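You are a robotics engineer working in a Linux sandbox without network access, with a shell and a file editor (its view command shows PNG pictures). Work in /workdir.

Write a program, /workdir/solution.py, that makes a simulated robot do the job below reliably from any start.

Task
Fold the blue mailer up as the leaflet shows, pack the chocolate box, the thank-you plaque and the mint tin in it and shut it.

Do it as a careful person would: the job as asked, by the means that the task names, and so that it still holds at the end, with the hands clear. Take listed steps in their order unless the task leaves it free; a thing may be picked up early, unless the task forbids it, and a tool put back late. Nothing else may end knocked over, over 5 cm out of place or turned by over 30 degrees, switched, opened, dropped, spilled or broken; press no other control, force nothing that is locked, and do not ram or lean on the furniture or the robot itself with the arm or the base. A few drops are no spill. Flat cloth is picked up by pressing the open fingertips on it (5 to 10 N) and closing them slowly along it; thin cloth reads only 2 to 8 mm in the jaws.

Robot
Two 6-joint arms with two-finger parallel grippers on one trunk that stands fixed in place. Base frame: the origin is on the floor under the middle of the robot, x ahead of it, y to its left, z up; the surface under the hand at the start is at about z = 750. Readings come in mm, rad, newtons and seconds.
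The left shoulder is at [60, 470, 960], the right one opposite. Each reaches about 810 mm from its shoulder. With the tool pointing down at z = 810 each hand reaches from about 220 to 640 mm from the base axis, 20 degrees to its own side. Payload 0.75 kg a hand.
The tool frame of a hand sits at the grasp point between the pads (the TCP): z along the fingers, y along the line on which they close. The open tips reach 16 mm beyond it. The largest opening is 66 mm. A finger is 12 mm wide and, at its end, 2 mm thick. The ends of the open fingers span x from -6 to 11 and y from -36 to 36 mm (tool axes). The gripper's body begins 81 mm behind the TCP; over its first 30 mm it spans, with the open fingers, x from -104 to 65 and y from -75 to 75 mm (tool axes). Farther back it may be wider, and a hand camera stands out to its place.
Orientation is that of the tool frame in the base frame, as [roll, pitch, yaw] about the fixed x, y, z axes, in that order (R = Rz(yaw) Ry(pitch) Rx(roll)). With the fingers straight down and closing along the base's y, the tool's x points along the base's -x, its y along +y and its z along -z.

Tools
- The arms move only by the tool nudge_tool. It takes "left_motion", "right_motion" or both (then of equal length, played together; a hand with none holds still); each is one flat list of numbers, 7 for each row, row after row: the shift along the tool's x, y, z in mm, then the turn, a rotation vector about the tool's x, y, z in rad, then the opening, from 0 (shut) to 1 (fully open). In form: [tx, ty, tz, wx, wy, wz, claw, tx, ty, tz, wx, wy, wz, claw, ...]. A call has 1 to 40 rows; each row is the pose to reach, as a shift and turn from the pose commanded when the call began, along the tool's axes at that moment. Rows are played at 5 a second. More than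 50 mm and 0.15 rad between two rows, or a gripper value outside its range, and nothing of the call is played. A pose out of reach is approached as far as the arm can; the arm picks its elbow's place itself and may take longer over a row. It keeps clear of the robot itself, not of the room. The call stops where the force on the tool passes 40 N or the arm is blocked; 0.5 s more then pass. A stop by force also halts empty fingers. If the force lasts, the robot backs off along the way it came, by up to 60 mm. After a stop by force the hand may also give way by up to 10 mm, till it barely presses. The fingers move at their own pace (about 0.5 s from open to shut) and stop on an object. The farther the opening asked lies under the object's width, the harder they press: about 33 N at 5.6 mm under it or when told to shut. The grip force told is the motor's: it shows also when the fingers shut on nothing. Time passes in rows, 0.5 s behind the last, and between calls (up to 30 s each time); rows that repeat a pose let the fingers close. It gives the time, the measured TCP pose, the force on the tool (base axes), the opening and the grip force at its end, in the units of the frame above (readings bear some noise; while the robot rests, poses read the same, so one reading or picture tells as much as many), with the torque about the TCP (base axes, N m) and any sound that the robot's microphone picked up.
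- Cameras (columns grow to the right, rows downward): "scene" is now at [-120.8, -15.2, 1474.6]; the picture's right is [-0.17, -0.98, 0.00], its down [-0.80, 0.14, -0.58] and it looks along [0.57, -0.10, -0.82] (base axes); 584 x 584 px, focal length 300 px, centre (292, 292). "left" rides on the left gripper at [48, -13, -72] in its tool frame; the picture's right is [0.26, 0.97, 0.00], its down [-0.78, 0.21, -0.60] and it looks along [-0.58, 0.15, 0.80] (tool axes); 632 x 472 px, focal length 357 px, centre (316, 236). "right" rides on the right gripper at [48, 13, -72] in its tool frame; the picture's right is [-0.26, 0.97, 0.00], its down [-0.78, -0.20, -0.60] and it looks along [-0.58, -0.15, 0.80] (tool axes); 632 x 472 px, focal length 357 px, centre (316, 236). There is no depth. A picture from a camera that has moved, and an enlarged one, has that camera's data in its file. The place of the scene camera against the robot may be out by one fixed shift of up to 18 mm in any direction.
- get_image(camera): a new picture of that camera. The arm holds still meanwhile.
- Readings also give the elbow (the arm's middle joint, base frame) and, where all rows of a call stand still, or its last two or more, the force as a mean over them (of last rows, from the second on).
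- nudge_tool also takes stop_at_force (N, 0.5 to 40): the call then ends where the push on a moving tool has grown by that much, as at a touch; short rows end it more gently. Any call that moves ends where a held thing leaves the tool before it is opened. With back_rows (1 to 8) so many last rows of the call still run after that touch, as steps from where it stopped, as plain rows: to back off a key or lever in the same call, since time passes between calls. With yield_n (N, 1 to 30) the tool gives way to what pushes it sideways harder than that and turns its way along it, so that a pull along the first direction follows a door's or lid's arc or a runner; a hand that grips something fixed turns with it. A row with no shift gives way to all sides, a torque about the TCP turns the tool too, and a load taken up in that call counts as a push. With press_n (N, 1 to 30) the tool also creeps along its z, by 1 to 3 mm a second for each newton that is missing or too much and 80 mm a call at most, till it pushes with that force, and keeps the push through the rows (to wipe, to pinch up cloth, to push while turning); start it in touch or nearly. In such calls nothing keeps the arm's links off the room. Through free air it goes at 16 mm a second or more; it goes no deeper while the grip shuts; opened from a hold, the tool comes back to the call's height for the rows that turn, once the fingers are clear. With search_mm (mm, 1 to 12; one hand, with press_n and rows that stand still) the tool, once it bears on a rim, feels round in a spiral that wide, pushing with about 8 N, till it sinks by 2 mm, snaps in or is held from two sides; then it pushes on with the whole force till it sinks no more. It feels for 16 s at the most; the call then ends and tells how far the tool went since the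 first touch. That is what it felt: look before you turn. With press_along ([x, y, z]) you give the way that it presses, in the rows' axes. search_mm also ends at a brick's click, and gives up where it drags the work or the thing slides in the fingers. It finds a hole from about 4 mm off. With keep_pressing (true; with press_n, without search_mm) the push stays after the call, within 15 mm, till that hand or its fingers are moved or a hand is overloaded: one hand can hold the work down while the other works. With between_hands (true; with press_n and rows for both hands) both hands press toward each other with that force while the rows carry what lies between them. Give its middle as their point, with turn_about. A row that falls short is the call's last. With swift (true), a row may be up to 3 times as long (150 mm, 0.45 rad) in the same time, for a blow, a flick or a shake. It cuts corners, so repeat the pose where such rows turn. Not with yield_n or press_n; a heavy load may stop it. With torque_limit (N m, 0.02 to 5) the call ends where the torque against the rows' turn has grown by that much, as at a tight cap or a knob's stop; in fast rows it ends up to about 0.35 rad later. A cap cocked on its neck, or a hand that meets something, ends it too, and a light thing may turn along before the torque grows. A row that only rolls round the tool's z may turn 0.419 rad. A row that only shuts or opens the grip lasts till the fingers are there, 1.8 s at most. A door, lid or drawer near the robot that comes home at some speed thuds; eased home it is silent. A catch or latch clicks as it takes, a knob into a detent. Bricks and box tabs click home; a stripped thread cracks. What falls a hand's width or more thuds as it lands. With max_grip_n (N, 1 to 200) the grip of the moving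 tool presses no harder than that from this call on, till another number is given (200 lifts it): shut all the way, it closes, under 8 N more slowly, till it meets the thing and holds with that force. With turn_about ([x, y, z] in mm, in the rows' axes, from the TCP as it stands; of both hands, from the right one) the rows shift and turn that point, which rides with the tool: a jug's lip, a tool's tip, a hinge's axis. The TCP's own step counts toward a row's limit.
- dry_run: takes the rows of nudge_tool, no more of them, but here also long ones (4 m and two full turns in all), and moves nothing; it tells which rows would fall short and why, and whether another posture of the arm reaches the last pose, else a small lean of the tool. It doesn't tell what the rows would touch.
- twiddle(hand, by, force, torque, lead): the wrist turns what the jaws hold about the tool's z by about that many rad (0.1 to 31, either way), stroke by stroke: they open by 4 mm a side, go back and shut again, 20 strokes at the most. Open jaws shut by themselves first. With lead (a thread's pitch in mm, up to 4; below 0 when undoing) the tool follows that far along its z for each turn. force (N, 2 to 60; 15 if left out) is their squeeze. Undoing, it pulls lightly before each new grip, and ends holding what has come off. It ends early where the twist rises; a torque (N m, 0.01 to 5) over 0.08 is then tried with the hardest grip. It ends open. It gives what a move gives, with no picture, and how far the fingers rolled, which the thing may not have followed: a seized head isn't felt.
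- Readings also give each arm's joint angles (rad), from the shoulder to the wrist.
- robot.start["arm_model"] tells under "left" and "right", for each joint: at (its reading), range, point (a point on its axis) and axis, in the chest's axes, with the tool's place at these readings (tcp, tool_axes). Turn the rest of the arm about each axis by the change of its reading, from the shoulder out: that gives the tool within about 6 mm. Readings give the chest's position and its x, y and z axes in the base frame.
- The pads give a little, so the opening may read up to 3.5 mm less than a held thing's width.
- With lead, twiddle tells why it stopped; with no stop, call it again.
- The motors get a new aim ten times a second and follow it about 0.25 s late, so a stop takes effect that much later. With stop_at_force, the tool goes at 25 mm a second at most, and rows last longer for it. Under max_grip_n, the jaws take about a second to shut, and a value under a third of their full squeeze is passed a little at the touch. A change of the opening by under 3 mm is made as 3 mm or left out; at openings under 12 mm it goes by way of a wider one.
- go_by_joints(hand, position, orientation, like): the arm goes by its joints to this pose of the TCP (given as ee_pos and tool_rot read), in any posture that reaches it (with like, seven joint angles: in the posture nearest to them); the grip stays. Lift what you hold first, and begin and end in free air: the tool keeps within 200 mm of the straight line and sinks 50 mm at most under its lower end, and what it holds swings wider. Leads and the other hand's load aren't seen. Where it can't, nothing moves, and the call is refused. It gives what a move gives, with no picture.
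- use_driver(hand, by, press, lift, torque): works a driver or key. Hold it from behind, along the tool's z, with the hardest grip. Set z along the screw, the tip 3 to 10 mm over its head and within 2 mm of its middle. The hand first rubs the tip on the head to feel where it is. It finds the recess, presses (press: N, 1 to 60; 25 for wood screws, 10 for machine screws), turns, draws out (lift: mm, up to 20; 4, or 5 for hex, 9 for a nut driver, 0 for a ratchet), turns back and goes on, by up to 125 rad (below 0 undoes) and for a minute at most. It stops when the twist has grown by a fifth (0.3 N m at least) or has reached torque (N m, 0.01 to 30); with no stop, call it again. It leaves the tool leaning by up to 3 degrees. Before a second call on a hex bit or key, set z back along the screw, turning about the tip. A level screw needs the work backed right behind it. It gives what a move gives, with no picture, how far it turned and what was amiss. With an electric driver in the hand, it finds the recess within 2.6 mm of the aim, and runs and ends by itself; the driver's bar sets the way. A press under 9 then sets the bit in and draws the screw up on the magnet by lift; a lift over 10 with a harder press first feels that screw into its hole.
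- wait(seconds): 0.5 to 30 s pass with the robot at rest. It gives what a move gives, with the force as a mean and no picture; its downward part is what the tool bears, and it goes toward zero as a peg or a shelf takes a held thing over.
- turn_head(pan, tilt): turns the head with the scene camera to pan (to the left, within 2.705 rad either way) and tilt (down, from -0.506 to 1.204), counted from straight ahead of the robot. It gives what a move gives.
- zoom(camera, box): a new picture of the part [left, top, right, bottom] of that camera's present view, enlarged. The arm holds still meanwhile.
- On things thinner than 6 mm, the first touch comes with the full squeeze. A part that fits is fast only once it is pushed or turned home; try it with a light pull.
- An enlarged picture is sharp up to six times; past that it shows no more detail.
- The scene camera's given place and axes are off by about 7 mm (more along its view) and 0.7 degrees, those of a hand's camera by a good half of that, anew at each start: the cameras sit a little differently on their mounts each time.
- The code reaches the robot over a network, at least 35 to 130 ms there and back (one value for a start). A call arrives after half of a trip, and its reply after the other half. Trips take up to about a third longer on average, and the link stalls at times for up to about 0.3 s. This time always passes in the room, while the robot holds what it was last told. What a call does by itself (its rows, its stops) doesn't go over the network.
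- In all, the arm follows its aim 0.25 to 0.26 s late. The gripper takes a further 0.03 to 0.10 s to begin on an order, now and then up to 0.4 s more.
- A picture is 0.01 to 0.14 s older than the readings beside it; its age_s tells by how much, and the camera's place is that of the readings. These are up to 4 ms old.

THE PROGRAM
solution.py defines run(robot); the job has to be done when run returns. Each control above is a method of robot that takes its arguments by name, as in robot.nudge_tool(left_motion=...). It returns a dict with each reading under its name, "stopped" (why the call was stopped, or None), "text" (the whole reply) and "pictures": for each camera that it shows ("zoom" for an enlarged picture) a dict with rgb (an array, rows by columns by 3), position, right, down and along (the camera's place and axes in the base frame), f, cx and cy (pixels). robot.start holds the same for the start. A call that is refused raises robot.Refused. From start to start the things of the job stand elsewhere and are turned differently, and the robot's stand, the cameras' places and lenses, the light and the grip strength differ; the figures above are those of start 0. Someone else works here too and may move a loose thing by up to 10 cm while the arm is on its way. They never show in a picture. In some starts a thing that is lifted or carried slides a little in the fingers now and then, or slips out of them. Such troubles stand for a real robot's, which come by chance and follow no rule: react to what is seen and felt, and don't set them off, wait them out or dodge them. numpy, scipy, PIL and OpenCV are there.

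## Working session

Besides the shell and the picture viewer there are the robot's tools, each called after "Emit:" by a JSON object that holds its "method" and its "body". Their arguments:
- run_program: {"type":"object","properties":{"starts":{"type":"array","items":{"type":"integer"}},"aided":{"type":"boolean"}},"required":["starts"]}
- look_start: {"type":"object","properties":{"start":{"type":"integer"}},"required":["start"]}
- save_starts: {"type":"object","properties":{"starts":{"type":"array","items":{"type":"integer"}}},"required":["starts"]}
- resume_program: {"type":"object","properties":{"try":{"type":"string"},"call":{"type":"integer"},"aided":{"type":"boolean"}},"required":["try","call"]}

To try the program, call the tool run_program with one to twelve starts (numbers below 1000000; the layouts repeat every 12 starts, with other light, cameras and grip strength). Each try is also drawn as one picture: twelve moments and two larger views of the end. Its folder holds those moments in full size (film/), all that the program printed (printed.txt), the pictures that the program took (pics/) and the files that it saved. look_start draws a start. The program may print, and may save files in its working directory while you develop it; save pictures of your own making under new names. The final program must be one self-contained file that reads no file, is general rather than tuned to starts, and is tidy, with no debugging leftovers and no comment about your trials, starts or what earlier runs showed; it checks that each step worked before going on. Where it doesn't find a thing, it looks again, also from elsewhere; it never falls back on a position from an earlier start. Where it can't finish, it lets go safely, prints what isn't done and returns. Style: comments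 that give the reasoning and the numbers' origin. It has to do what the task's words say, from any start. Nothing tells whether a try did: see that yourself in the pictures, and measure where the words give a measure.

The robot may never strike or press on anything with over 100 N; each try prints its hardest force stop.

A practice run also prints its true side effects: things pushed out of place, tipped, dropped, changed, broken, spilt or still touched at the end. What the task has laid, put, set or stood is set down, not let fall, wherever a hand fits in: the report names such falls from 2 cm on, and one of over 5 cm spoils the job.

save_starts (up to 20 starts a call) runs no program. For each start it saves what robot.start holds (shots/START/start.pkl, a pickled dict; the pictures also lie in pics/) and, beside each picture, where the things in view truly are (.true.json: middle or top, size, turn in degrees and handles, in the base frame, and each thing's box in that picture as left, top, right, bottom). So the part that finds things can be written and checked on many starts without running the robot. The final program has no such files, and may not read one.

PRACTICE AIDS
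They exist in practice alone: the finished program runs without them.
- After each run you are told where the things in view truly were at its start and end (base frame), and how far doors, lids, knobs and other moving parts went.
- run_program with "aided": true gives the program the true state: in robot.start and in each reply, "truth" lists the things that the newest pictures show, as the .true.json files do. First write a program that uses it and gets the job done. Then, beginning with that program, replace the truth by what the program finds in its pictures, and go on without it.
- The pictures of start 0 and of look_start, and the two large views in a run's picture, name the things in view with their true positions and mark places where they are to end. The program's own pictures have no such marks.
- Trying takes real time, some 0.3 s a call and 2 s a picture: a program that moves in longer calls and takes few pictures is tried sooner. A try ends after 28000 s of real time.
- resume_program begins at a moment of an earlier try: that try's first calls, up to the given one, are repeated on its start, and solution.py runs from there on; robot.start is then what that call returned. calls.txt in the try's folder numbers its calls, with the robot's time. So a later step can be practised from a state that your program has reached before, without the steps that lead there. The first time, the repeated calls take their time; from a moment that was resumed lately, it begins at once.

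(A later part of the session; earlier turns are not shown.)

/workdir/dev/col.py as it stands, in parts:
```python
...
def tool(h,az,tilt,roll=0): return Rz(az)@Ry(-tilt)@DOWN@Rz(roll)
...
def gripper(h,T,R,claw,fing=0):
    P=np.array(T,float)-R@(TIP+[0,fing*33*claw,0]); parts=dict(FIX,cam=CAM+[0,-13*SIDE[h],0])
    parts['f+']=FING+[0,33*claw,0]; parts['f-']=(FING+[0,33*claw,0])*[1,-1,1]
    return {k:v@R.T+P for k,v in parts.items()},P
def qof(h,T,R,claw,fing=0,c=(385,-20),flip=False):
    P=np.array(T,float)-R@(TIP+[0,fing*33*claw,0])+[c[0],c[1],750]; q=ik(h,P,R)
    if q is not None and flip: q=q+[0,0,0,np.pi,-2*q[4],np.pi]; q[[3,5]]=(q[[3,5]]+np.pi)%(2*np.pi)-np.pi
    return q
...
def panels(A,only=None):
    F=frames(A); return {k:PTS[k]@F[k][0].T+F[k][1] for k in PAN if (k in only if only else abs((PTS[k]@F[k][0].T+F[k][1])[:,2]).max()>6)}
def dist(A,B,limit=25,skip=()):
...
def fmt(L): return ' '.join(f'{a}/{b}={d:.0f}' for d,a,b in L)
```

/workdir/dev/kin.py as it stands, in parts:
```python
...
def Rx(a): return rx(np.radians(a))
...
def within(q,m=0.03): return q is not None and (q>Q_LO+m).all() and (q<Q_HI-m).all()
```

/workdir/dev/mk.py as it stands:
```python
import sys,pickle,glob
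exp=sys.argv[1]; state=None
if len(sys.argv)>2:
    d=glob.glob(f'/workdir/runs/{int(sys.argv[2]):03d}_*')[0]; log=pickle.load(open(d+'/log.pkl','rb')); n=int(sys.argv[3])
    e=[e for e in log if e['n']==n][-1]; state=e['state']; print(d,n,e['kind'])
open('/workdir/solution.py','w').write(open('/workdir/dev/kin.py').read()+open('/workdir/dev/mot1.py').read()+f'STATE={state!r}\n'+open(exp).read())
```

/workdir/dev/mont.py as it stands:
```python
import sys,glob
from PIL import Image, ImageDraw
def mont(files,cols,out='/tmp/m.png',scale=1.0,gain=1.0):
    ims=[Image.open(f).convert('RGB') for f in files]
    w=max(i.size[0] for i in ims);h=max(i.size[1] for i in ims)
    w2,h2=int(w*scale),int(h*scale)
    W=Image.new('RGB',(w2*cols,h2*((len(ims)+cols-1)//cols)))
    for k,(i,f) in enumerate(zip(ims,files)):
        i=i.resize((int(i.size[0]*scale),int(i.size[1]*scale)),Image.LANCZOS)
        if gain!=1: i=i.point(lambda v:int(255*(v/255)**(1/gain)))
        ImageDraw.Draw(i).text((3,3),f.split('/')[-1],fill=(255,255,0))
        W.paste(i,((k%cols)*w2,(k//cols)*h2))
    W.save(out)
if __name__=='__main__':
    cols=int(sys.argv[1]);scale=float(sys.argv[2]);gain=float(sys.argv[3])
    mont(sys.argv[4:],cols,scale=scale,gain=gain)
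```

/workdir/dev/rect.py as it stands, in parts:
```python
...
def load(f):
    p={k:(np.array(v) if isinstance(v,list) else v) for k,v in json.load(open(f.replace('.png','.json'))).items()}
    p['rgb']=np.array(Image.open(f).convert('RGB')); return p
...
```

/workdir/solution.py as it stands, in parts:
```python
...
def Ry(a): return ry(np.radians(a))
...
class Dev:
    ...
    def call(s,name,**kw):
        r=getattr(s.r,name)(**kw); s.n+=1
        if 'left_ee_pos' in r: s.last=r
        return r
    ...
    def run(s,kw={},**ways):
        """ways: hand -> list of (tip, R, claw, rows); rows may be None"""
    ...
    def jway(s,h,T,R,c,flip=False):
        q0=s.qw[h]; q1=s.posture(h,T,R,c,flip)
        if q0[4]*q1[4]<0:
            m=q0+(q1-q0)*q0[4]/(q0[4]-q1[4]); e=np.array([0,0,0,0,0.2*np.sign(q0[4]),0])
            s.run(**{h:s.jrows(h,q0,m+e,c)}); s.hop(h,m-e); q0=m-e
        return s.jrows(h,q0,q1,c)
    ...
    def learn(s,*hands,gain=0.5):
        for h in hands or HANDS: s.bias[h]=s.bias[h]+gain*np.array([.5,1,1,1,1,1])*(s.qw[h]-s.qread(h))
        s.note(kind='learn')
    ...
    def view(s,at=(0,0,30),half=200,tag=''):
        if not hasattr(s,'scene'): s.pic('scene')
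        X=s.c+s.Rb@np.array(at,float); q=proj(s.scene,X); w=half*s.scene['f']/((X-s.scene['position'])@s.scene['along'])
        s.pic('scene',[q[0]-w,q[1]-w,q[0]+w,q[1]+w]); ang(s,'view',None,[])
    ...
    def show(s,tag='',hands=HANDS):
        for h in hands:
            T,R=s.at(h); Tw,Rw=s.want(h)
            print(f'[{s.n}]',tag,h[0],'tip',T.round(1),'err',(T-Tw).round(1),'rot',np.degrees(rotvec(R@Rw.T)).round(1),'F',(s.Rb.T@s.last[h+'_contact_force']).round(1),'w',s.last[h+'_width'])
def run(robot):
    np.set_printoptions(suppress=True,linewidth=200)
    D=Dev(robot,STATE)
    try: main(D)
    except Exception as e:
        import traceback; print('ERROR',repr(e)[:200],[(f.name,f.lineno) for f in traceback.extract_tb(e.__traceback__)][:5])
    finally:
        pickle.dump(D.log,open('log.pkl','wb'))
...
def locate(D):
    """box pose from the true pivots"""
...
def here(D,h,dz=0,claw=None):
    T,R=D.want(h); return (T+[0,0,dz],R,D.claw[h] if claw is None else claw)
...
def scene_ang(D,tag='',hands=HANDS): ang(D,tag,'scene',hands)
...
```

```bash
cd /workdir; for r in 031 022 020; do echo "== $r"; sed -n '/^def main/,$p' runs/${r}_start2/solution.py; cut -c1-210 runs/${r}_start2/printed.txt; done
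```

```text
== 031
def main(D):
    h='right'; V=40; RF=lambda lean,t=12:Rx(lean)@tool(h,0,t,-90)
    def arc(a,r,Fr=0,Ft=0,n=1,lean=8,c=1,off=0.4):
        a=np.radians(a); e=np.array([-np.cos(a),0,np.sin(a)]); t=np.array([np.sin(a),0,np.cos(a)])
        return (np.array([-56.5,V,1.4])+r*e-off*t,RF(lean),c,n,-Fr*e+Ft*t)
    scene_ang(D,'',[h])
    for a,F in ((155,5),(163,6),(170,7),(173,9)):
        D.run(right=[arc(a,52,0,F,2,25,0.2,1.4)]); scene_ang(D,f'{a}',[h]); D.show('',[h])
    D.call('wait',seconds=8); D.view([-20,30,50],200)
    D.run(right=[arc(a,56,0,max(0,(a-100)/25),1,25,0.2,1.4) for a in range(160,69,-10)]+[([-95,V,110],RF(25),0.2),([-95,-150,110],RF(25),0.2)]); D.view([-20,30,50],200)
62  bw=60 fw=148 lfe=-28 lwing=-2 lid=-20 rbe=-1 rfe=-28 ([388.0, -25.0, 751.0], 1.0, 0) [ 2.8 36.4 40.3]
64 155 fw=152 lfe=-48 rfe=-48 ([388.0, -25.0, 751.0], 1.0, 0) [ 6.6 38.6 36.4]
[64]  r tip [ 6.6 38.6 36.4] err [16.5 -1.4 11.7] rot [ 0.8 -1.8 -0.4] F [ 1.9  2.6 10. ] w 12.4
66 163 fw=158 lfe=-67 rfe=-67 ([388.0, -25.0, 751.0], 1.0, 0) [ 9.2 38.6 30.5]
[66]  r tip [ 9.2 38.6 30.5] err [16.4 -1.4 12.5] rot [ 1.  -1.9 -0.5] F [-3.7 -4.2 10.4] w 12.4
68 170 fw=161 lfe=-77 rfe=-77 ([388.0, -25.0, 751.0], 1.0, 0) [10.8 38.7 26.5]
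[68]  r tip [10.8 38.7 26.5] err [16.3 -1.3 14.7] rot [ 1.  -1.7 -0.4] F [-6.4 -9.7 18.1] w 12.7
70 173 fw=162 lfe=-79 rfe=-79 ([388.0, -25.0, 751.0], 1.0, 0) [11.  38.8 26. ]
[70]  r tip [11.  38.8 26. ] err [16.1 -1.2 16.8] rot [ 1.  -1.7 -0.3] F [-6.1 -8.8 22.5] w 12.7
72 view lbe=-5 ([388.0, -25.0, 751.0], 1.0, 0)
74 view fw=82 lfe=-45 rfe=-45 ([388.0, -25.0, 751.0], 1.0, 0)
== 022
def main(D):
    D.fing={'left':0,'right':-1}
    h='right'; V=40
    RH=tool('left',-84,28,-90); HP=[34,80]
    D.run(left=[here(D,'left',50),([-50,120,70],None,0)],right=[([100,-230,130],None,1)])
    D.fing[h]=1; RF=lambda lean,t=12:Rx(lean)@tool(h,0,t,-90)
    D.run(left=D.jway('left',[-10,110,45],RH,0),right=D.jway(h,[-120,-130,90],RF(8),1)); D.qs()
    D.run(right=[([-138,V,40],RF(8),1)],left=[([*HP,30],RH,0)]); D.learn()
    setdown(D,left=(HP,RH,0,3,20),right=((-138,V),RF(8),1,0.6,1)); D.show(); D.qs()
    def arc(a,r,Fr=0,Ft=0,n=1,lean=8,c=1,off=0.4):
        a=np.radians(a); e=np.array([-np.cos(a),0,np.sin(a)]); t=np.array([np.sin(a),0,np.cos(a)])
        return (np.array([-56.5,V,1.4])+r*e-off*t,RF(lean),c,n,-Fr*e+Ft*t)
    Ft=lambda a,r:0.26*np.radians(min(a,0.45*a+6))/r*1000
    D.run(right=[arc(0,74,6,-1,4)],left=[([*HP,3],RH,0,4,[-3,-1,-20])]); D.show('poke')
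    D.run(right=[arc(a,74,6,1+Ft(a,74)) for a in (3,6,9,12,16,20,25,30,35,40,45,50,55,60)]); D.call('wait',seconds=2); ang(D,'up',h,HANDS)
    D.run(right=[arc(58,90,n=2)]); ang(D,'free',h,[h])
    D.run(right=[arc(12,84,n=3),arc(12,60,n=2)]+[arc(a,60,0,Ft(a,60),2 if a<50 else 1,lean=np.interp(a,[30,100],[8,25]),c=np.interp(a,[90,130],[1,0.4]),off=1.4) for a in range(20,131,10)]); D.show(); D.view([-20,30,50],200)
    D.run(right=[arc(a,60,0,Ft(a,60),1,25,0.4,1.4) for a in (136,142,148)]); D.call('wait',seconds=7); D.show(); D.view([-20,30,50],200)
    D.run(right=[arc(a,60,0,max(0,(a-88)/13),1,25,0.4,1.4) for a in range(140,59,-10)]+[([-95,V,110],RF(25),0.4),([-95,-150,110],RF(25),0.4)]); locate(D)
    D.run(left=[here(D,'left',70)]); D.view([0,0,50],250)
left [0.744, 0.508, 0.0, 1.822, 0.714, 0.503, 0.305] bias [-0.09 -0.07  0.02 -0.15 -0.11  0.18]
right [0.923, 0.159, 0.0, 2.096, -0.04, 0.667, -0.539] bias [ 0.11 -0.54  0.39  0.32 -0.24 -0.39]
[51]  l tip [32.7 81.7  3. ] err [-1.3  1.7 -0. ] rot [ 1.2 -0.9 -2.1] F [-1.8  2.  29.6] w 0.0
[51]  r tip [-139.    39.6    1.4] err [-1.  -0.4  0.8] rot [-0.2 -0.3  0.7] F [-2.4 -3.9  8.6] w 66.0
left [0.723, 0.73, 0.0, 1.564, 0.648, 0.548, 0.319] bias [ 0.04 -0.14  0.33 -0.   -0.39  0.35]
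right [1.166, 0.71, 0.0, 1.499, -0.106, 0.74, -0.264] bias [ 0.01 -0.4  -0.2   1.01 -0.17 -0.68]
[52] poke l tip [32.8 81.6  3. ] err [-1.2  1.6 -0. ] rot [ 1.1 -1.1 -2.5] F [ 3.8  1.7 25.9] w 0.0
[52] poke r tip [-129.5   39.1    1.4] err [ 1.  -0.9  0.4] rot [-0.8 -1.2  1.8] F [-13.5  -6.2   5.9] w 66.0
55 up bw=60 fw=75 lbe=-5 lwing=-2 lid=-20 ([388.0, -25.0, 751.0], 1.0, 0) [33.1 81.1  3.1] [-71.2  28.4  58.9]
57 free bw=60 fw=39 lbe=-5 lwing=-2 lid=-20 rbe=-1 ([388.0, -25.0, 751.0], 1.0, 0) [-106.5   40.    71. ]
[58]  l tip [33.  81.2  3.1] err [-1.   1.2  0.1] rot [ 1.1 -0.9 -2. ] F [ 3.1  1.4 24.8] w 0.0
[58]  r tip [-6.1 34.9 51.3] err [13.  -5.1  3. ] rot [ 0.1 -1.5 -0.6] F [-7.1 -5.7  6.2] w 26.4
[60]  box [388.0, -25.0, 751.0] 1.0 tilt 0 bw=60 fw=136 lbe=-5 lfe=-3 liw=-0 lwing=-2 low=0 lwt=0 lid=-20 rbe=-1 rfe=-3
[62]  l tip [33.1 81.3  3. ] err [-0.9  1.3 -0. ] rot [ 1.2 -0.9 -2. ] F [ 3.4  1.7 25.7] w 0.0
[62]  r tip [ 4.9 36.3 36.8] err [11.2 -3.7  2.4] rot [-0.3 -1.3  0. ] F [-5.1 -5.   8.7] w 26.4
[63]  box [388.0, -25.0, 751.0] 1.0 tilt 0 bw=60 fw=152 lbe=-5 lfe=-46 liw=-0 lwing=-2 low=0 lwt=0 lid=-20 rbe=-1 rfe=-46
65 box [387.8 -25.4] 0.6 bw=60 fw=81 lbe=-5 lfe=-23 lwing=-2 rfe=-23
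[67]  box [382.0, -22.0, 752.0] 1.0 tilt 0 bw=60 fw=81 lbe=-5 lfe=-23 lwing=-2 low=0 lwt=0 lid=-21 rfe=-23 row=-0 rwt=0
== 020
def main(D):
    locate(D)
    h='right'; s=-1
    RH=tool('left',-45,36,90); HP=[-35,25]
    def fork(phi,r,v,tilt,n=None,up=0,F=None):
        Q=Ry(-phi); roll=min(phi,40+(phi-40)*0.6,85); elev=np.interp(phi,[60,140],[0,14])
        F=min(phi/10,1)*0.26*np.radians(0.45*phi+6)/r*1000 if F is None else F
        return (np.array([56.5,0,1.4])+Q@np.array([r,s*v,up]),Rx(-elev)@Ry(-roll)@tool(h,90,tilt,90),1,n,Q@[0,0,F])
    D.run(left=[here(D,'left',45),([*HP,45],None,0)],right=[([150,s*170,30],None,1),fork(0,92,150,55,up=20)])
    D.run(left=D.jway('left',[*HP,35],RH,0)); D.learn()
    D.run(left=[([*HP,15],RH,0)],right=[fork(0,92,148,55,up=9)]); D.learn()
    D.run(left=[([*HP,3],RH,0,3,[0,0,-14])],right=[fork(0,92,146,55,2,up=1.5),fork(0,92,95,55,6,up=1.5)]); D.show(); D.qs(); ang(D,'under',h,[h])
    D.run(right=[fork(8,92,93,58,2),fork(16,92,91,65,2),fork(25,92,88,72,2),fork(35,92,86,80,2)]+[fork(a,92,84,82,2) for a in range(45,116,10)]); D.show('',[h]);  D.view([50,-20,100],250)
    D.run(right=[fork(125,90,84,82,2,F=4),fork(135,88,84,82,2,F=5)]); D.show();  D.view([0,-20,60],250)
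    D.run(right=[fork(143,86,84,82,2,F=6),fork(150,86,84,82,2,F=7)]); D.call('wait',seconds=6); D.show();  D.view([0,-20,60],250)
    D.run(right=[fork(a,86,84,82,2,F=max(0,(a-85)/12)) for a in range(140,59,-10)]+[fork(60,86,175,82,F=0)]); D.view([50,-20,100],250)
    locate(D)
31 box [389.1 -23.6] 2.3 rwing=19
[35]  l tip [-34.9  26.6   3.1] err [0.1 1.6 0.1] rot [-0.2  0.4  1.1] F [-3.9  7.8 19.7] w 0.0
[35]  r tip [150.4 -96.8   2.8] err [ 1.9 -1.8 -0.1] rot [-0.3  0.  -0.5] F [-9.5 -3.8  2.8] w 66.0
left [1.089, 0.684, 0.0, 1.744, -1.019, 0.232, -0.223] bias [-0.09 -0.07  0.02 -0.15 -0.11  0.18]
right [0.34, 0.986, 0.0, 1.185, 1.286, 0.993, -0.401] bias [ 0.11 -0.54  0.39  0.32 -0.24 -0.39]
36 under rwing=28 ([388.0, -24.0, 751.0], 3.0, 0) [150.4 -96.8   2.8]
[37]  r tip [ 15.3 -86.1  79.6] err [-2.4 -2.1 -5.2] rot [-1.4 -0.   1. ] F [ 8.5  1.4 -7.5] w 66.0
[38]  box [389.0, -23.0, 751.0] 4.0 tilt 0 bw=122 fw=1 lbe=0 lfe=0 low=0 lid=-1 rbe=0 rfe=0 rwing=21 row=0 rwt=0
[39]  l tip [-35.4  25.8   3.1] err [-0.4  0.8  0.1] rot [0.1 0.2 0.4] F [-2.6  6.4 19.3] w 0.0
[39]  r tip [ -0.3 -87.9  68.5] err [ 5.4 -3.9  4.9] rot [-1.1 -2.6  0.8] F [9.9 1.  8.8] w 66.0
[40]  box [387.0, -25.0, 751.0] 2.0 tilt 0 bw=135 fw=1 lbe=-1 lfe=0 low=0 lid=-26 rbe=-1 rfe=0 rwing=21 row=0 rwt=0
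[42]  l tip [-36.4  24.8   3.1] err [-1.4 -0.2  0.1] rot [0.2 0.1 0. ] F [-3.1  7.  20.1] w 0.0
[42]  r tip [-10.9 -89.8  52.2] err [ 7.1 -5.8  7.8] rot [-0.9 -3.4  0.7] F [ 8.7 -2.3 17.9] w 66.0
[43]  box [385.0, -27.0, 751.0] 0.0 tilt 0 bw=143 fw=1 lbe=-17 lfe=0 low=0 lid=-42 rbe=-13 rfe=0 rwing=21 row=0 rwt=0
[45]  box [385.0, -27.0, 751.0] 0.0 tilt 0 bw=78 fw=1 lbe=-5 lfe=0 low=0 lwt=0 rbe=-1 riw=-0 rwing=20 row=0 rwt=0
46 box [385.4 -26.6] 0.5 bw=78 fw=1 lbe=-5 rbe=-1 rwing=20
```

```bash
cd /workdir; cat > /tmp/s1.py <<'E'
exec(open('/workdir/dev/col.py').read())
import itertools
RF=lambda lean,t=12:Rx(lean)@tool('right',0,t,-90)
def sweep(V,lean1):
    P=[];G=[]
    for a in list(range(0,161,10)):
        e=np.interp(a,[135,152,160],[0,-46,-75])
        P+=list(panels(dict(fw=a,lfe=e,rfe=e),only=('fw','lfe','rfe')).values()) if a>10 else []
        r=np.radians(a); T=np.array([-56.5-60*np.cos(r),V,1.4+60*np.sin(r)])
        g,_=gripper('right',T,RF(np.interp(a,[30,100],[8,lean1])),np.interp(a,[90,130],[1,0.3]),1); G.append(g)
    return np.concatenate(P),G
back=panels(dict(bw=85,lid=-28,lbe=-25,rbe=-25,rwing=19),only=('bw','lid','tf','lbe','rbe','lwing','rwing'))
tb=cKDTree(np.concatenate(list(back.values())))
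for V,lean in ((40,25),(0,20),(-20,15),(-40,12)):
    P,G=sweep(V,lean); tp=cKDTree(P); tg=cKDTree(np.concatenate([v[::3] for g in G for v in g.values()]))
    print('V',V,'right vs back',fmt(dist(G[-1],back,30)[:3]))
    res=[]
    for u,v,az,t,roll in itertools.product((32,38),(40,65,85),(-105,-90,-75,-60),(15,28,40,52),(-90,90,60,120,-60,-120)):
        R=tool('left',az,t,roll); q=qof('left',[u,v,3],R,0)
        if not within(q,0.1) or q[4]<0.3: continue
        g,_=gripper('left',[u,v,3],R,0); X=np.concatenate([x[::2] for x in g.values()])
        if min(g[k][:,2].min() for k in g if k[0]!='f')<15: continue
        d=[tb.query(X,distance_upper_bound=40)[0].min(),tp.query(X,distance_upper_bound=40)[0].min(),tg.query(X,distance_upper_bound=40)[0].min()]
        res.append((min(d[0],d[1],d[2]/2),u,v,az,t,roll,np.round(d,0),q.round(2)))
    res.sort(key=lambda r:-r[0])
    for r in res[:4]: print('  ',*r[1:])
E
time python3 /tmp/s1.py
```

```text
V 40 right vs back rail/lid=16
   38 85 -75 40 -90 [ 7.  8. 33.] [-0.69  0.7   1.76 -1.37  0.39  0.29]
   38 85 -90 40 90 [ 6. 10. 27.] [-0.64  0.74  1.67 -1.15  0.6  -2.83]
   32 85 -90 40 -90 [ 5.  7. 34.] [-0.64  0.74  1.66 -1.15  0.6   0.31]
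   32 85 -90 40 90 [12.  4. 25.] [-0.65  0.73  1.69 -1.18  0.59 -2.81]
V 0 right vs back rail/lid=19
   38 85 -75 40 -90 [ 7.  8. inf] [-0.69  0.7   1.76 -1.37  0.39  0.29]
   38 85 -90 40 90 [ 6. 10. inf] [-0.64  0.74  1.67 -1.15  0.6  -2.83]
   32 85 -90 40 -90 [ 5.  7. inf] [-0.64  0.74  1.66 -1.15  0.6   0.31]
   38 85 -75 40 90 [11.  4. 30.] [-0.7   0.69  1.78 -1.41  0.38 -2.83]
V -20 right vs back rail/lid=21
   38 85 -75 40 -90 [ 7.  8. inf] [-0.69  0.7   1.76 -1.37  0.39  0.29]
   38 85 -90 40 90 [ 6. 10. inf] [-0.64  0.74  1.67 -1.15  0.6  -2.83]
   32 85 -90 40 -90 [ 5.  7. inf] [-0.64  0.74  1.66 -1.15  0.6   0.31]
   38 85 -75 40 90 [11.  4. inf] [-0.7   0.69  1.78 -1.41  0.38 -2.83]
V -40 right vs back rail/lid=22 rail/rwing=25
   38 85 -75 40 -90 [ 7.  8. inf] [-0.69  0.7   1.76 -1.37  0.39  0.29]
   38 85 -90 40 90 [ 6. 10. inf] [-0.64  0.74  1.67 -1.15  0.6  -2.83]
   32 85 -90 40 -90 [ 5.  7. inf] [-0.64  0.74  1.66 -1.15  0.6   0.31]
   38 85 -75 40 90 [11.  4. inf] [-0.7   0.69  1.78 -1.41  0.38 -2.83]
real	0m39.042s
user	0m38.968s
sys	0m0.073s
```

```bash
cd /workdir; cat > /tmp/e.py <<'E'
def main(D):
    locate(D)
    h='right'; s=-1
    RH=tool('left',-45,36,90); HP=[-35,25]
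    def fork(phi,r,v,tilt,n=None,up=0,F=None):
        Q=Ry(-phi); roll=min(phi,40+(phi-40)*0.6,85); elev=np.interp(phi,[60,140,165],[0,14,24])
        F=min(phi/10,1)*0.26*np.radians(0.45*phi+6)/r*1000 if F is None else F
        return (np.array([56.5,0,1.4])+Q@np.array([r,s*v,up]),Rx(-elev)@Ry(-roll)@tool(h,90,tilt,90),1,n,Q@[0,0,F])
    D.run(left=[here(D,'left',45),([*HP,45],None,0)],right=[([150,s*170,30],None,1),fork(0,92,150,55,up=20)])
    D.run(left=D.jway('left',[*HP,35],RH,0)); D.learn()
    D.run(left=[([*HP,15],RH,0)],right=[fork(0,92,148,55,up=9)]); D.learn()
    D.run(left=[([*HP,3],RH,0,3,[0,0,-20])],right=[fork(0,92,146,55,2,up=1.5),fork(0,92,95,55,6,up=1.5)])
    D.run(right=[fork(8,92,93,58,2),fork(16,92,91,65,2),fork(25,92,88,72,2),fork(35,92,86,80,2)]+[fork(a,92,84,82,2) for a in range(45,116,10)])
    D.run(right=[fork(125,88,82,82,2,F=4),fork(135,85,80,82,2,F=5),fork(143,82,78,82,2,F=6)]); scene_ang(D)
    D.run(right=[fork(150,80,76,82,2,F=7)]); scene_ang(D)
    D.run(right=[fork(157,78,76,82,2,F=8)]); scene_ang(D)
    D.call('wait',seconds=12); D.show();  D.view([0,-20,60],250)
    D.run(right=[fork(a,86,80,82,2,F=max(0,(a-85)/12)) for a in range(150,59,-10)]+[fork(60,86,185,82,F=0)]); D.view([50,-20,100],250)
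    locate(D)
E
python3 dev/mk.py /tmp/e.py 17 30; sed -n '/^STATE/,$p' runs/020_start2/solution.py | cut -c1-100 | head -3
```

```text
/workdir/runs/017_start2 30 pic
STATE=b'\x80\x04\x95\xcb\x06\x00\x00\x00\x00\x00\x00}\x94(\x8c\x03cmd\x94}\x94(\x8c\x04left\x94\x8c\
def main(D):
    locate(D)
```

Emit:
{"method": "resume_program", "body": {"try": "017_start2", "call": 30, "aided": true}}

```text
start 2: the program ran to its end; ended at 44 s after 5 calls; force stops 1, the hardest at 40 N; side effects: gift box is still touched; picture: runs/032_start2/film.png
truly, at the start (base frame, mm): blue mailer middle [346.0, -65.0, 751.0], turned -74.0 degrees; chocolate box middle [434.0, 375.0, 758.0], turned -63.0 degrees; blue mailer inside top [350.0, -64.0, 753.0], turned -74.0 degrees; thank-you plaque middle [287.0, -351.0, 758.0], turned -83.0 degrees; mint tin middle [449.0, -361.0, 758.0], turned -79.0 degrees; blue mailer left outer wall middle [309.0, 66.0, 751.0], turned to -0.0 degrees (shut 90.0, open 0.0); blue mailer left back ear middle [402.0, 76.0, 751.0], turned to 0.0 degrees (shut 90.0, open 0.0); blue mailer right inner wall middle [405.0, -274.0, 751.0], turned to 0.0 degrees (shut 90.0, open 0.0); blue mailer left wall top middle [297.0, 105.0, 751.0], turned to 0.0 degrees (shut 90.0, open 0.0); blue mailer back wall middle [436.0, -39.0, 751.0], turned to -0.0 degrees (shut 90.0, open 0.0); blue mailer right wall top middle [394.0, -235.0, 751.0], turned to 0.0 degrees (shut 90.0, open 0.0); blue mailer left inner wall middle [286.0, 144.0, 751.0], turned to 0.0 degrees (shut 90.0, open 0.0); blue mailer left front ear middle [224.0, 25.0, 751.0], turned to -0.0 degrees (shut 90.0, open 0.0); blue mailer left lid wing middle [493.0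, 96.0, 751.0], turned to 0.0 degrees (shut 90.0, open 0.0); blue mailer front wall middle [256.0, -91.0, 751.0], turned to -0.0 degrees (shut 90.0, open 0.0); blue mailer right outer wall middle [383.0, -196.0, 751.0], turned to -0.0 degrees (shut 90.0, open 0.0)
truly, at the end (base frame, mm): blue mailer middle [388.0, -23.0, 751.0], turned -87.0 degrees; chocolate box middle [434.0, 375.0, 758.0], turned -63.0 degrees; blue mailer inside top [392.0, -23.0, 753.0], turned -87.0 degrees; thank-you plaque middle [287.0, -351.0, 758.0], turned -83.0 degrees; mint tin middle [449.0, -361.0, 758.0], turned -79.0 degrees; blue mailer front wall middle [295.0, -28.0, 752.0], turned to 0.0 degrees (shut 90.0, open 0.0); blue mailer right lid wing middle [579.0, -128.0, 760.0], turned to 18.8 degrees (shut 90.0, open 0.0); blue mailer right back ear middle [487.0, -139.0, 752.0], turned to 0.1 degrees (shut 90.0, open 0.0); blue mailer left front ear middle [290.0, 92.0, 752.0], turned to 0.0 degrees (shut 90.0, open 0.0); blue mailer left outer wall middle [382.0, 112.0, 752.0], turned to 0.0 degrees (shut 90.0, open 0.0); blue mailer back wall middle [482.0, -19.0, 752.0], turned to -0.0 degrees (shut 90.0, open 0.0); blue mailer left wall top middle [380.0, 153.0, 752.0], turned to 0.4 degrees (shut 90.0, open 0.0); blue mailer right front ear middle [302.0, -148.0, 752.0], turned to 0.0 degrees (shut 90.0, open 0.0); blue mailer left back ear middle [475.0, 101.0, 752.0], turned to 0.1 degrees (shut 90.0, open 0.0); blue mailer right wall top middle [397.0, -200.0, 752.0], turned to 0.4 degrees (shut 90.0, open 0.0); blue mailer lid middle [575.0, -14.0, 751.0], turned to -0.0 degrees (shut 90.0, open 0.0)
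truly, parts that move: blue mailer left outer wall turns from 90 (shut) to 0 (open) degrees: -0 at the start, -0 to -0 on the way, 0 at the end; blue mailer left back ear turns from 90 (shut) to 0 (open) degrees: 0 at the start, 0 to 0.1 on the way, 0.1 at the end; blue mailer right inner wall turns from 90 (shut) to 0 (open) degrees: 0 at the start, 0 to 0 on the way, -0 at the end; blue mailer left wall top turns from 90 (shut) to 0 (open) degrees: 0 at the start, 0 to 0.4 on the way, 0.4 at the end; blue mailer back wall turns from 90 (shut) to 0 (open) degrees: -0 at the start, -0.1 to -0 on the way, -0 at the end; blue mailer right wall top turns from 90 (shut) to 0 (open) degrees: 0 at the start, 0 to 0.4 on the way, 0.4 at the end; blue mailer left inner wall turns from 90 (shut) to 0 (open) degrees: 0 at the start, 0 to 0 on the way, -0 at the end; blue mailer left front ear turns from 90 (shut) to 0 (open) degrees: -0 at the start, -0 to -0 on the way, 0 at the end
31 box [389.1 -23.6] 2.3 rwing=19
STOPPED stopped in row 5 (right hand): the force on the tool passed its limit at 40 N (the readings are from after the stop); the commanded pose is now the measured one
ERROR RuntimeError('stopped') [('run', 191), ('main', 280), ('run', 139)]
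```

```bash
cd /workdir; cat runs/032_start2/calls.txt | tail -6 | cut -c1-150; diff <(sed -n '/^class Dev/,/^def run/p' runs/020_start2/solution.py) <(sed -n '/^class Dev/,/^def run/p' solution.py) | head -60; python3 - <<'E'
import pickle,numpy as np
for r in ('020','032'):
    L=pickle.load(open(f'/workdir/runs/{r}_start2/log.pkl','rb'))
    for e in L:
        if e['n']<=35 and e['kind'] in('move','stop'): s=pickle.loads(e['state']); print(r,e['n'],e['kind'],e['r']['right_ee_pos'],e['r']['right_contact_force'],s['fing'],np.round(s['cmd']['right'][0],1))
E
```

```text
30 35.7 s zoom
31 35.8 s get_image
32 38.6 s nudge_tool
33 42.0 s nudge_tool
34 42.8 s nudge_tool
35 44.2 s nudge_tool
9c9
<         s.tip={h:TIP.copy() for h in HANDS}; s.c=np.zeros(3); s.Rb=np.eye(3); s.bias={h:np.zeros(6) for h in HANDS}; s.F={h:np.zeros(3) for h in HANDS}
---
>         s.tip={h:TIP.copy() for h in HANDS}; s.fing={h:0 for h in HANDS}; s.c=np.zeros(3); s.Rb=np.eye(3); s.bias={h:np.zeros(6) for h in HANDS}; s.F={h:np.zeros(3) for h in HANDS}
11c11
<     def state(s): return pickle.dumps({k:getattr(s,k) for k in ('cmd','claw','qw','dir','c','Rb','n','off','shift','bias','F','tip')})
---
>     def state(s): return pickle.dumps({k:getattr(s,k) for k in ('cmd','claw','qw','dir','c','Rb','n','off','shift','bias','F','fing')})
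19,20c19,21
<     def tip_of(s,h,q):
<         P,R=fk(h,q+s.off[h]); return s.Rb.T@(P+s.shift[h]+R@s.tip[h]-s.c), s.Rb.T@R
---
>     def toff(s,h,c=None): return TIP+[0,s.fing[h]*33*(s.claw[h] if c is None else c),0]
>     def tip_of(s,h,q,c=None):
>         P,R=fk(h,q+s.off[h]); return s.Rb.T@(P+s.shift[h]+R@s.toff(h,c)-s.c), s.Rb.T@R
23,24c24,25
<     def solve(s,h,T,R,near):
<         R=s.Rb@R; q=ik(h,s.c+s.Rb@np.asarray(T,float)-R@s.tip[h]-s.shift[h],R,near+s.off[h])
---
>     def solve(s,h,T,R,near,c=None):
>         R=s.Rb@R; q=ik(h,s.c+s.Rb@np.asarray(T,float)-R@s.toff(h,c)-s.shift[h],R,near+s.off[h])
36c37
<             T0,R0=s.want(h); q=s.qw[h]; path=[]; F0=s.F[h]
---
>             T0,R0=s.want(h); q=s.qw[h]; path=[]; F0=s.F[h]; c0=s.claw[h]
37a39,40
>                 if len(T)==6:
>                     q=T; path.append((q,c,np.zeros(3))); T0,R0=s.tip_of(h,q,c); F0=np.zeros(3); c0=c; continue
42,43c45,46
<                     q=s.solve(h,T0+(T-T0)*i/n,R0@rotmat(w*i/n),q); path.append((q,c,F0+(F-F0)*i/n))
<                 T0,R0,F0=T,R,F
---
>                     ci=c0+(c-c0)*i/n; q=s.solve(h,T0+(T-T0)*i/n,R0@rotmat(w*i/n),q,ci); path.append((q,ci,F0+(F-F0)*i/n))
>                 T0,R0,F0,c0=T,R,F,c
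45,46c48,61
<         n=max(len(p) for p in paths.values())
<         for i in range(0,n,40):
---
>         n=max(len(p) for p in paths.values()); aims={}
>         for h,p in paths.items():
>             aims[h]=[(*s.cmd[h],s.claw[h])]
>             for q,c,F in list(p)+[p[-1]]*(n-len(p)):
>                 s.dir[h]=np.clip(s.dir[h]+(q-s.qw[h])/np.radians(0.15),-1,1); s.qw[h]=q
>                 P,R,ax,pt=chain(h,q); s.F[h]=F
>                 aims[h].append((*fk(h,q-SAG+LAG*s.dir[h]+s.bias[h]+np.cross(ax,P+R@s.toff(h,c)-pt)@(s.Rb@F)/1000/KP),c))
>         fine={h:[] for h in paths}
>         for i in range(n):
>             k=max(int(max(np.linalg.norm(a[i+1][0]-a[i][0])/48,np.linalg.norm(rotvec(a[i][1].T@a[i+1][1]))/0.145))+1 for a in aims.values())
>             for h,a in aims.items():
>                 (P0,R0,c0),(P1,R1,c1)=a[i:i+2]
>                 fine[h]+=[(P0+(P1-P0)*j/k,R0@rotmat(rotvec(R0.T@R1)*j/k),c0+(c1-c0)*j/k) for j in range(1,k+1)]
>         for i in range(0,len(fine[h]),40):
48,54c63,65
<             for h,p in paths.items():
<                 p=list(p)+[p[-1]]*(n-len(p)); p0,R0=s.cmd[h]; rows=[]
<                 for q,c,F in p[i:i+40]:
<                     s.dir[h]=np.clip(s.dir[h]+(q-s.qw[h])/np.radians(0.15),-1,1); s.qw[h]=q
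<                     P,R,ax,pt=chain(h,q); s.F[h]=F
<                     P,R=fk(h,q+LAG*s.dir[h]+s.bias[h]+np.cross(ax,P+R@s.tip[h]-pt)@(s.Rb@F)/1000/KP)
<                     rows+=list(R0.T@(P-p0))+list(rotvec(R0.T@R))+[c]Traceback (most recent call last):
  File "<stdin>", line 5, in <module>
KeyError: 'fing'
```

```bash
cd /workdir; sed -i "s/^    locate(D)\n    h='right'/XX/; 0,/^    locate(D)/s//    D.fing={'left':0,'right':-1}; D.bias={h:np.zeros(6) for h in HANDS}; locate(D)/" /tmp/e.py; head -4 /tmp/e.py; python3 dev/mk.py /tmp/e.py 17 30
```

```text
def main(D):
    D.fing={'left':0,'right':-1}; D.bias={h:np.zeros(6) for h in HANDS}; locate(D)
    h='right'; s=-1
    RH=tool('left',-45,36,90); HP=[-35,25]
/workdir/runs/017_start2 30 pic
```

Emit:
{"method": "resume_program", "body": {"try": "017_start2", "call": 30, "aided": true}}

```text
start 2: the program ran to its end; ended at 68 s after 15 calls; force stops 1, the hardest at 40 N; side effects: gift box back is still touched; gift box lid is still touched; gift box right back ear is still touched; picture: runs/033_start2/film.png
truly, at the start (base frame, mm): blue mailer middle [346.0, -65.0, 751.0], turned -74.0 degrees; chocolate box middle [434.0, 375.0, 758.0], turned -63.0 degrees; blue mailer inside top [350.0, -64.0, 753.0], turned -74.0 degrees; thank-you plaque middle [287.0, -351.0, 758.0], turned -83.0 degrees; mint tin middle [449.0, -361.0, 758.0], turned -79.0 degrees; blue mailer left outer wall middle [309.0, 66.0, 751.0], turned to -0.0 degrees (shut 90.0, open 0.0); blue mailer left back ear middle [402.0, 76.0, 751.0], turned to 0.0 degrees (shut 90.0, open 0.0); blue mailer right inner wall middle [405.0, -274.0, 751.0], turned to 0.0 degrees (shut 90.0, open 0.0); blue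 mailer left wall top middle [297.0, 105.0, 751.0], turned to 0.0 degrees (shut 90.0, open 0.0); blue mailer back wall middle [436.0, -39.0, 751.0], turned to -0.0 degrees (shut 90.0, open 0.0); blue mailer right wall top middle [394.0, -235.0, 751.0], turned to 0.0 degrees (shut 90.0, open 0.0); blue mailer left inner wall middle [286.0, 144.0, 751.0], turned to 0.0 degrees (shut 90.0, open 0.0); blue mailer left front ear middle [224.0, 25.0, 751.0], turned to -0.0 degrees (shut 90.0, open 0.0); blue mailer left lid wing middle [493.0, 96.0, 751.0], turned to 0.0 degrees (shut 90.0, open 0.0); blue mailer front wall middle [256.0, -91.0, 751.0], turned to -0.0 degrees (shut 90.0, open 0.0); blue mailer right outer wall middle [383.0, -196.0, 751.0], turned to -0.0 degrees (shut 90.0, open 0.0)
truly, at the end (base frame, mm): blue mailer middle [397.0, -26.0, 752.0], turned -97.0 degrees; chocolate box middle [434.0, 375.0, 758.0], turned -63.0 degrees; blue mailer inside top [401.0, -27.0, 753.0], turned -97.0 degrees; thank-you plaque middle [287.0, -351.0, 758.0], turned -83.0 degrees; mint tin middle [449.0, -361.0, 758.0], turned -79.0 degrees; blue mailer right lid wing middle [353.0, -135.0, 845.0], turned to 19.7 degrees (shut 90.0, open 0.0); blue mailer front wall middle [304.0, -14.0, 752.0], turned to 0.3 degrees (shut 90.0, open 0.0); blue mailer right back ear middle [414.0, -148.0, 780.0], turned to -17.5 degrees (shut 90.0, open 0.0); blue mailer right outer wall middle [380.0, -161.0, 752.0], turned to 0.4 degrees (shut 90.0, open 0.0); blue mailer back wall middle [424.0, -30.0, 775.0], turned to 142.4 degrees (shut 90.0, open 0.0); blue mailer right front ear middle [290.0, -134.0, 752.0], turned to 0.4 degrees (shut 90.0, open 0.0); blue mailer lid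 middle [376.0, -24.0, 849.0], turned to -32.4 degrees (shut 90.0, open 0.0); blue mailer right wall top middle [375.0, -202.0, 752.0], turned to 0.1 degrees (shut 90.0, open 0.0); blue mailer left front ear middle [320.0, 105.0, 752.0], turned to 0.1 degrees (shut 90.0, open 0.0); blue mailer left lid wing middle [390.0, 90.0, 849.0], turned to 0.3 degrees (shut 90.0, open 0.0); blue mailer left outer wall middle [414.0, 109.0, 752.0], turned to -0.3 degrees (shut 90.0, open 0.0)
truly, parts that move: blue mailer left outer wall turns from 90 (shut) to 0 (open) degrees: -0 at the start, -0.3 to -0 on the way, -0.3 at the end; blue mailer left back ear turns from 90 (shut) to 0 (open) degrees: 0 at the start, -27.9 to 0.1 on the way, -27.9 at the end; blue mailer right inner wall turns from 90 (shut) to 0 (open) degrees: 0 at the start, -0.1 to 0 on the way, -0.1 at the end; blue mailer left wall top turns from 90 (shut) to 0 (open) degrees: 0 at the start, 0 to 0.4 on the way, 0.4 at the end; blue mailer back wall turns from 90 (shut) to 0 (open) degrees: -0 at the start, -0.1 to 146.8 on the way, 142.4 at the end; blue mailer right wall top turns from 90 (shut) to 0 (open) degrees: 0 at the start, 0 to 0.4 on the way, 0.1 at the end; blue mailer left inner wall turns from 90 (shut) to 0 (open) degrees: 0 at the start, 0 to 0 on the way, 0 at the end; blue mailer left front ear turns from 90 (shut) to 0 (open) degrees: -0 at the start, -0 to 0.1 on the way, 0.1 at the end
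31 box [389.1 -23.6] 2.3 rwing=19
38  bw=139 lbe=-7 lid=-36 rbe=-7 rwing=22 ([388.0, -24.0, 751.0], 3.0, 0) [-33.7  27.1   3.1] [ -0.3 -87.   56.4]
40  bw=144 lbe=-18 lid=-45 rbe=-18 ([388.0, -24.0, 751.0], 3.0, 0) [-33.6  27.2   3. ] [ -4.  -86.4  51.1]
42  bw=147 lbe=-26 lid=-49 rbe=-22 rwing=20 ([388.0, -24.0, 751.0], 3.0, 0) [-33.4  27.1   3. ] [ -4.5 -84.4  47.2]
[43]  l tip [-33.3  27.    3. ] err [1.7 2.  0. ] rot [-0.   0.4  1.5] F [-6.2 10.5 26.3] w 0.0
[43]  r tip [ -4.2 -84.   46.8] err [11.1 -8.  14.9] rot [-1.1 -5.7  1. ] F [-1.  -7.4 27. ] w 66.0
44 view  ([388.0, -24.0, 751.0], 3.0, 0)
STOPPED stopped in row 4 (left hand): the force on the tool passed its limit at 40 N (the readings are from after the stop); the commanded pose is now the measured one
ERROR RuntimeError('stopped') [('run', 191), ('main', 286), ('run', 139)]
```

```bash
cd /workdir; ls runs/033_start2/pics; python3 dev/mont.py 2 1 0.6 runs/033_start2/pics/*_zoom.png runs/033_start2/film/$(ls runs/033_start2/film | tail -1)
```

```text
038_zoom.json
038_zoom.png
039_scene.json
039_scene.png
048_scene.json
048_scene.png
050_scene.json
050_scene.png
052_scene.json
052_scene.png
055_zoom.json
055_zoom.png
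```

View /tmp/m.png

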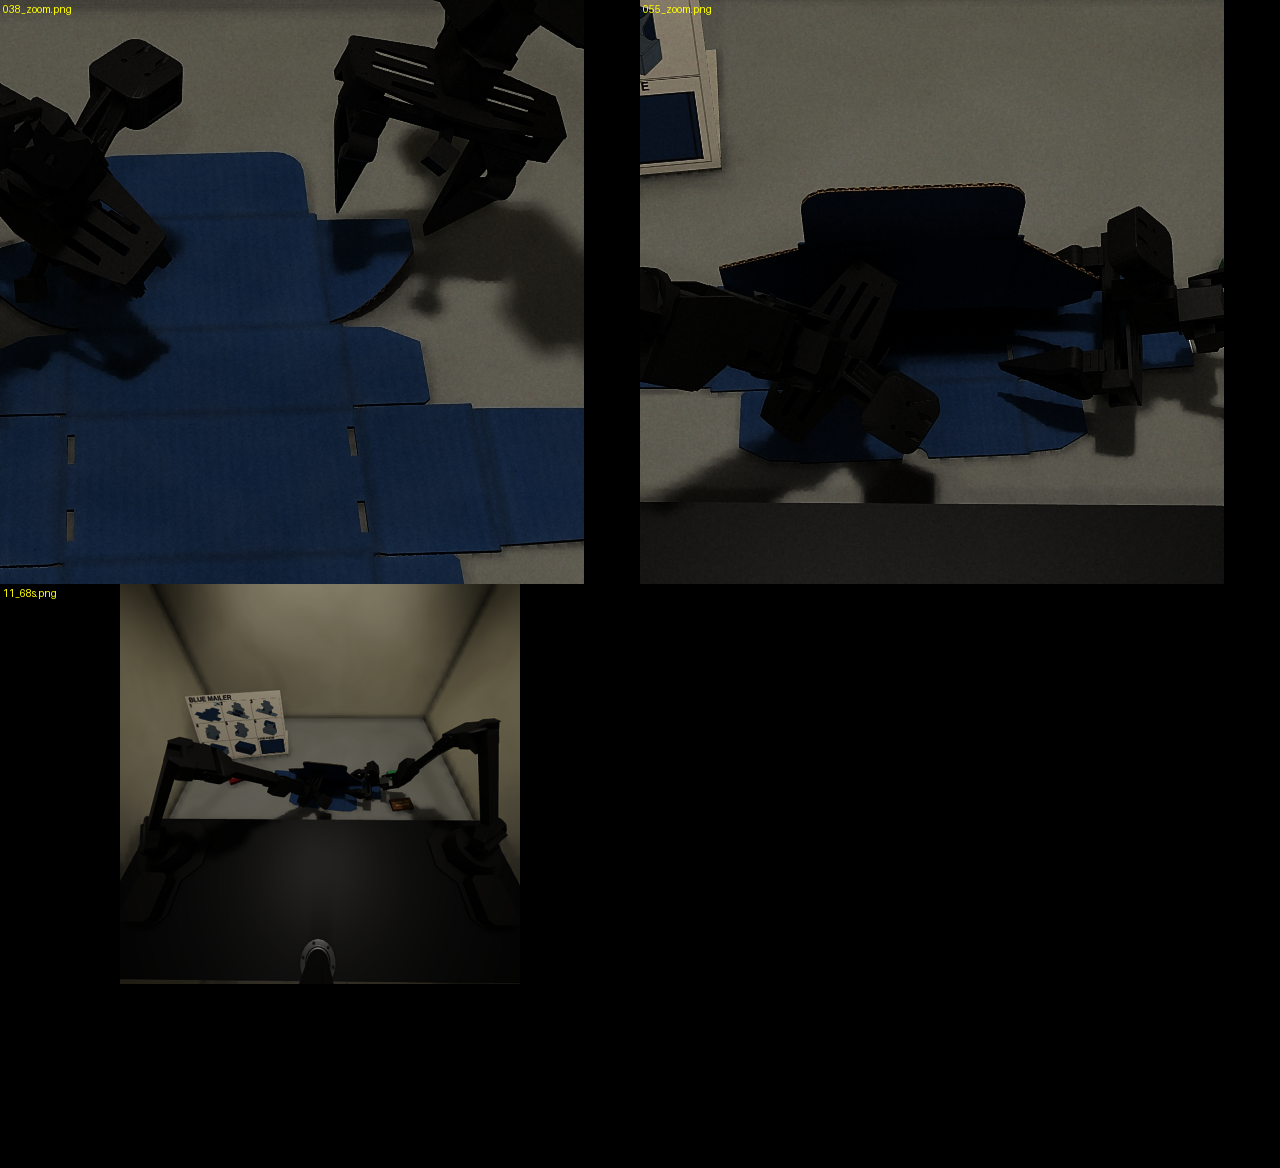

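```bash
cd /workdir; cat >> dev/mot1.py <<'E'
def fork(phi,r,v,tilt,n=None,up=0,F=None):
    h='right'; s=-1
    Q=Ry(-phi); roll=min(phi,40+(phi-40)*0.6,85); elev=np.interp(phi,[60,140,165],[0,14,24])
    F=min(phi/10,1)*0.26*np.radians(0.45*phi+6)/r*1000 if F is None else F
    return (np.array([56.5,0,1.4])+Q@np.array([r,s*v,up]),Rx(-elev)@Ry(-roll)@tool(h,90,tilt,90),1,n,Q@[0,0,F])
E
cat > /tmp/e.py <<'E'
def main(D):
    D.run(left=[([-35,25,3],None,0,2,[0,0,-14])]); scene_ang(D)
    for w in (10,30,60):
        for i in range(max(1,w//30)): D.call('wait',seconds=min(w,30))
        scene_ang(D,'held')
        D.run(right=[fork(a,88,82,82,2,F=max(0,(a-85)/14)) for a in range(130,59,-10)]); scene_ang(D,f'rest {w}')
        if w==60: break
        D.run(right=[fork(a,88,82,82,1,F=max(0,(a-85)/14)) for a in range(70,121,10)]+[fork(125,88,82,82,2,F=4),fork(135,85,80,82,2,F=5),fork(143,82,78,82,2,F=6)])
    D.call('wait',seconds=30); scene_ang(D,'later')
    D.run(right=[fork(60,86,185,82,F=0)]); locate(D)
E
python3 dev/mk.py /tmp/e.py 33 38
```

```text
/workdir/runs/033_start2 38 pic
```

Emit:
{"method": "resume_program", "body": {"try": "033_start2", "call": 38, "aided": true}}

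```text
start 2: the program ran to its end; ended at 206 s after 21 calls; force stops 0; side effects: gift box is still touched; picture: runs/034_start2/film.png
truly, at the start (base frame, mm): blue mailer middle [346.0, -65.0, 751.0], turned -74.0 degrees; chocolate box middle [434.0, 375.0, 758.0], turned -63.0 degrees; blue mailer inside top [350.0, -64.0, 753.0], turned -74.0 degrees; thank-you plaque middle [287.0, -351.0, 758.0], turned -83.0 degrees; mint tin middle [449.0, -361.0, 758.0], turned -79.0 degrees; blue mailer left outer wall middle [309.0, 66.0, 751.0], turned to -0.0 degrees (shut 90.0, open 0.0); blue mailer left back ear middle [402.0, 76.0, 751.0], turned to 0.0 degrees (shut 90.0, open 0.0); blue mailer right inner wall middle [405.0, -274.0, 751.0], turned to 0.0 degrees (shut 90.0, open 0.0); blue mailer left wall top middle [297.0, 105.0, 751.0], turned to 0.0 degrees (shut 90.0, open 0.0); blue mailer back wall middle [436.0, -39.0, 751.0], turned to -0.0 degrees (shut 90.0, open 0.0); blue mailer right wall top middle [394.0, -235.0, 751.0], turned to 0.0 degrees (shut 90.0, open 0.0); blue mailer left inner wall middle [286.0, 144.0, 751.0], turned to 0.0 degrees (shut 90.0, open 0.0); blue mailer left front ear middle [224.0, 25.0, 751.0], turned to -0.0 degrees (shut 90.0, open 0.0); blue mailer left lid wing middle [493.0, 96.0, 751.0], turned to 0.0 degrees (shut 90.0, open 0.0); blue mailer front wall middle [256.0, -91.0, 751.0], turned to -0.0 degrees (shut 90.0, open 0.0); blue mailer right outer wall middle [383.0, -196.0, 751.0], turned to -0.0 degrees (shut 90.0, open 0.0)
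truly, at the end (base frame, mm): blue mailer middle [384.0, -29.0, 751.0], turned -91.0 degrees; chocolate box middle [434.0, 375.0, 758.0], turned -63.0 degrees; blue mailer inside top [388.0, -29.0, 753.0], turned -91.0 degrees; thank-you plaque middle [287.0, -351.0, 758.0], turned -83.0 degrees; mint tin middle [449.0, -361.0, 758.0], turned -79.0 degrees; blue mailer front wall middle [290.0, -28.0, 752.0], turned to 0.2 degrees (shut 90.0, open 0.0); blue mailer right lid wing middle [474.0, -144.0, 876.0], turned to 19.4 degrees (shut 90.0, open 0.0); blue mailer right back ear middle [448.0, -150.0, 787.0], turned to -5.3 degrees (shut 90.0, open 0.0); blue mailer left front ear middle [293.0, 92.0, 752.0], turned to 0.0 degrees (shut 90.0, open 0.0); blue mailer back wall middle [447.0, -30.0, 789.0], turned to 79.5 degrees (shut 90.0, open 0.0); blue mailer left outer wall middle [386.0, 107.0, 751.0], turned to 0.0 degrees (shut 90.0, open 0.0); blue mailer right wall top middle [382.0, -206.0, 752.0], turned to 0.2 degrees (shut 90.0, open 0.0); blue mailer right inner wall middle [382.0, -246.0, 752.0], turned to -0.1 degrees (shut 90.0, open 0.0); blue mailer left back ear middle [451.0, 90.0, 786.0], turned to -7.1 degrees (shut 90.0, open 0.0); blue mailer right outer wall middle [383.0, -165.0, 752.0], turned to 0.1 degrees (shut 90.0, open 0.0); blue mailer right front ear middle [290.0, -149.0, 752.0], turned to 0.0 degrees (shut 90.0, open 0.0)
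truly, parts that move: blue mailer left outer wall turns from 90 (shut) to 0 (open) degrees: -0 at the start, -0 to 0.1 on the way, 0 at the end; blue mailer left back ear turns from 90 (shut) to 0 (open) degrees: 0 at the start, -18.1 to 0.1 on the way, -7.1 at the end; blue mailer right inner wall turns from 90 (shut) to 0 (open) degrees: 0 at the start, -0.1 to 0 on the way, -0.1 at the end; blue mailer left wall top turns from 90 (shut) to 0 (open) degrees: 0 at the start, 0 to 0.4 on the way, 0.4 at the end; blue mailer back wall turns from 90 (shut) to 0 (open) degrees: -0 at the start, -0.1 to 143.2 on the way, 79.5 at the end; blue mailer right wall top turns from 90 (shut) to 0 (open) degrees: 0 at the start, 0 to 0.4 on the way, 0.2 at the end; blue mailer left inner wall turns from 90 (shut) to 0 (open) degrees: 0 at the start, 0 to 0 on the way, -0 at the end; blue mailer left front ear turns from 90 (shut) to 0 (open) degrees: -0 at the start, -0 to 0.1 on the way, 0 at the end
40  bw=140 lid=-39 rwing=22 ([388.0, -24.0, 751.0], 3.0, 0) [-33.6  27.3   3.2] [ -1.7 -86.8  54.8]
42 held bw=142 lid=-42 ([388.0, -24.0, 751.0], 3.0, 0) [-33.7  27.    3.1] [ -3.6 -86.9  52.4]
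44 rest 10 bw=79 lbe=-2 lid=-19 rbe=-1 rwing=20 ([387.0, -25.0, 751.0], 2.0, 0) [-34.5  25.9   3.3] [101.  -82.1  79.7]
47 held bw=143 lid=-43 ([385.0, -27.0, 751.0], 1.0, 0) [-35.4  24.6   3.2] [ -8.3 -83.2  51.5]
49 rest 30 bw=80 lbe=-7 lid=-21 rbe=-5 ([385.0, -27.0, 751.0], 1.0, 0) [-35.3  24.4   3.3] [101.6 -81.5  80.5]
53 held bw=143 lid=-43 rwing=19 ([384.0, -28.0, 751.0], 0.0, 0) [-35.9  23.8   3.1] [ -9.7 -81.5  51.2]
55 rest 60 bw=80 lid=-21 ([384.0, -29.0, 751.0], -1.0, 0) [-36.2  23.5   3.2] [101.1 -82.1  79.5]
57 later  ([384.0, -29.0, 751.0], -1.0, 0) [-35.8  22.9   3.3] [102.3 -82.   78.3]
59 box [384.2 -29.4] -0.6 bw=80 lbe=-7 rbe=-5 rwing=19
```

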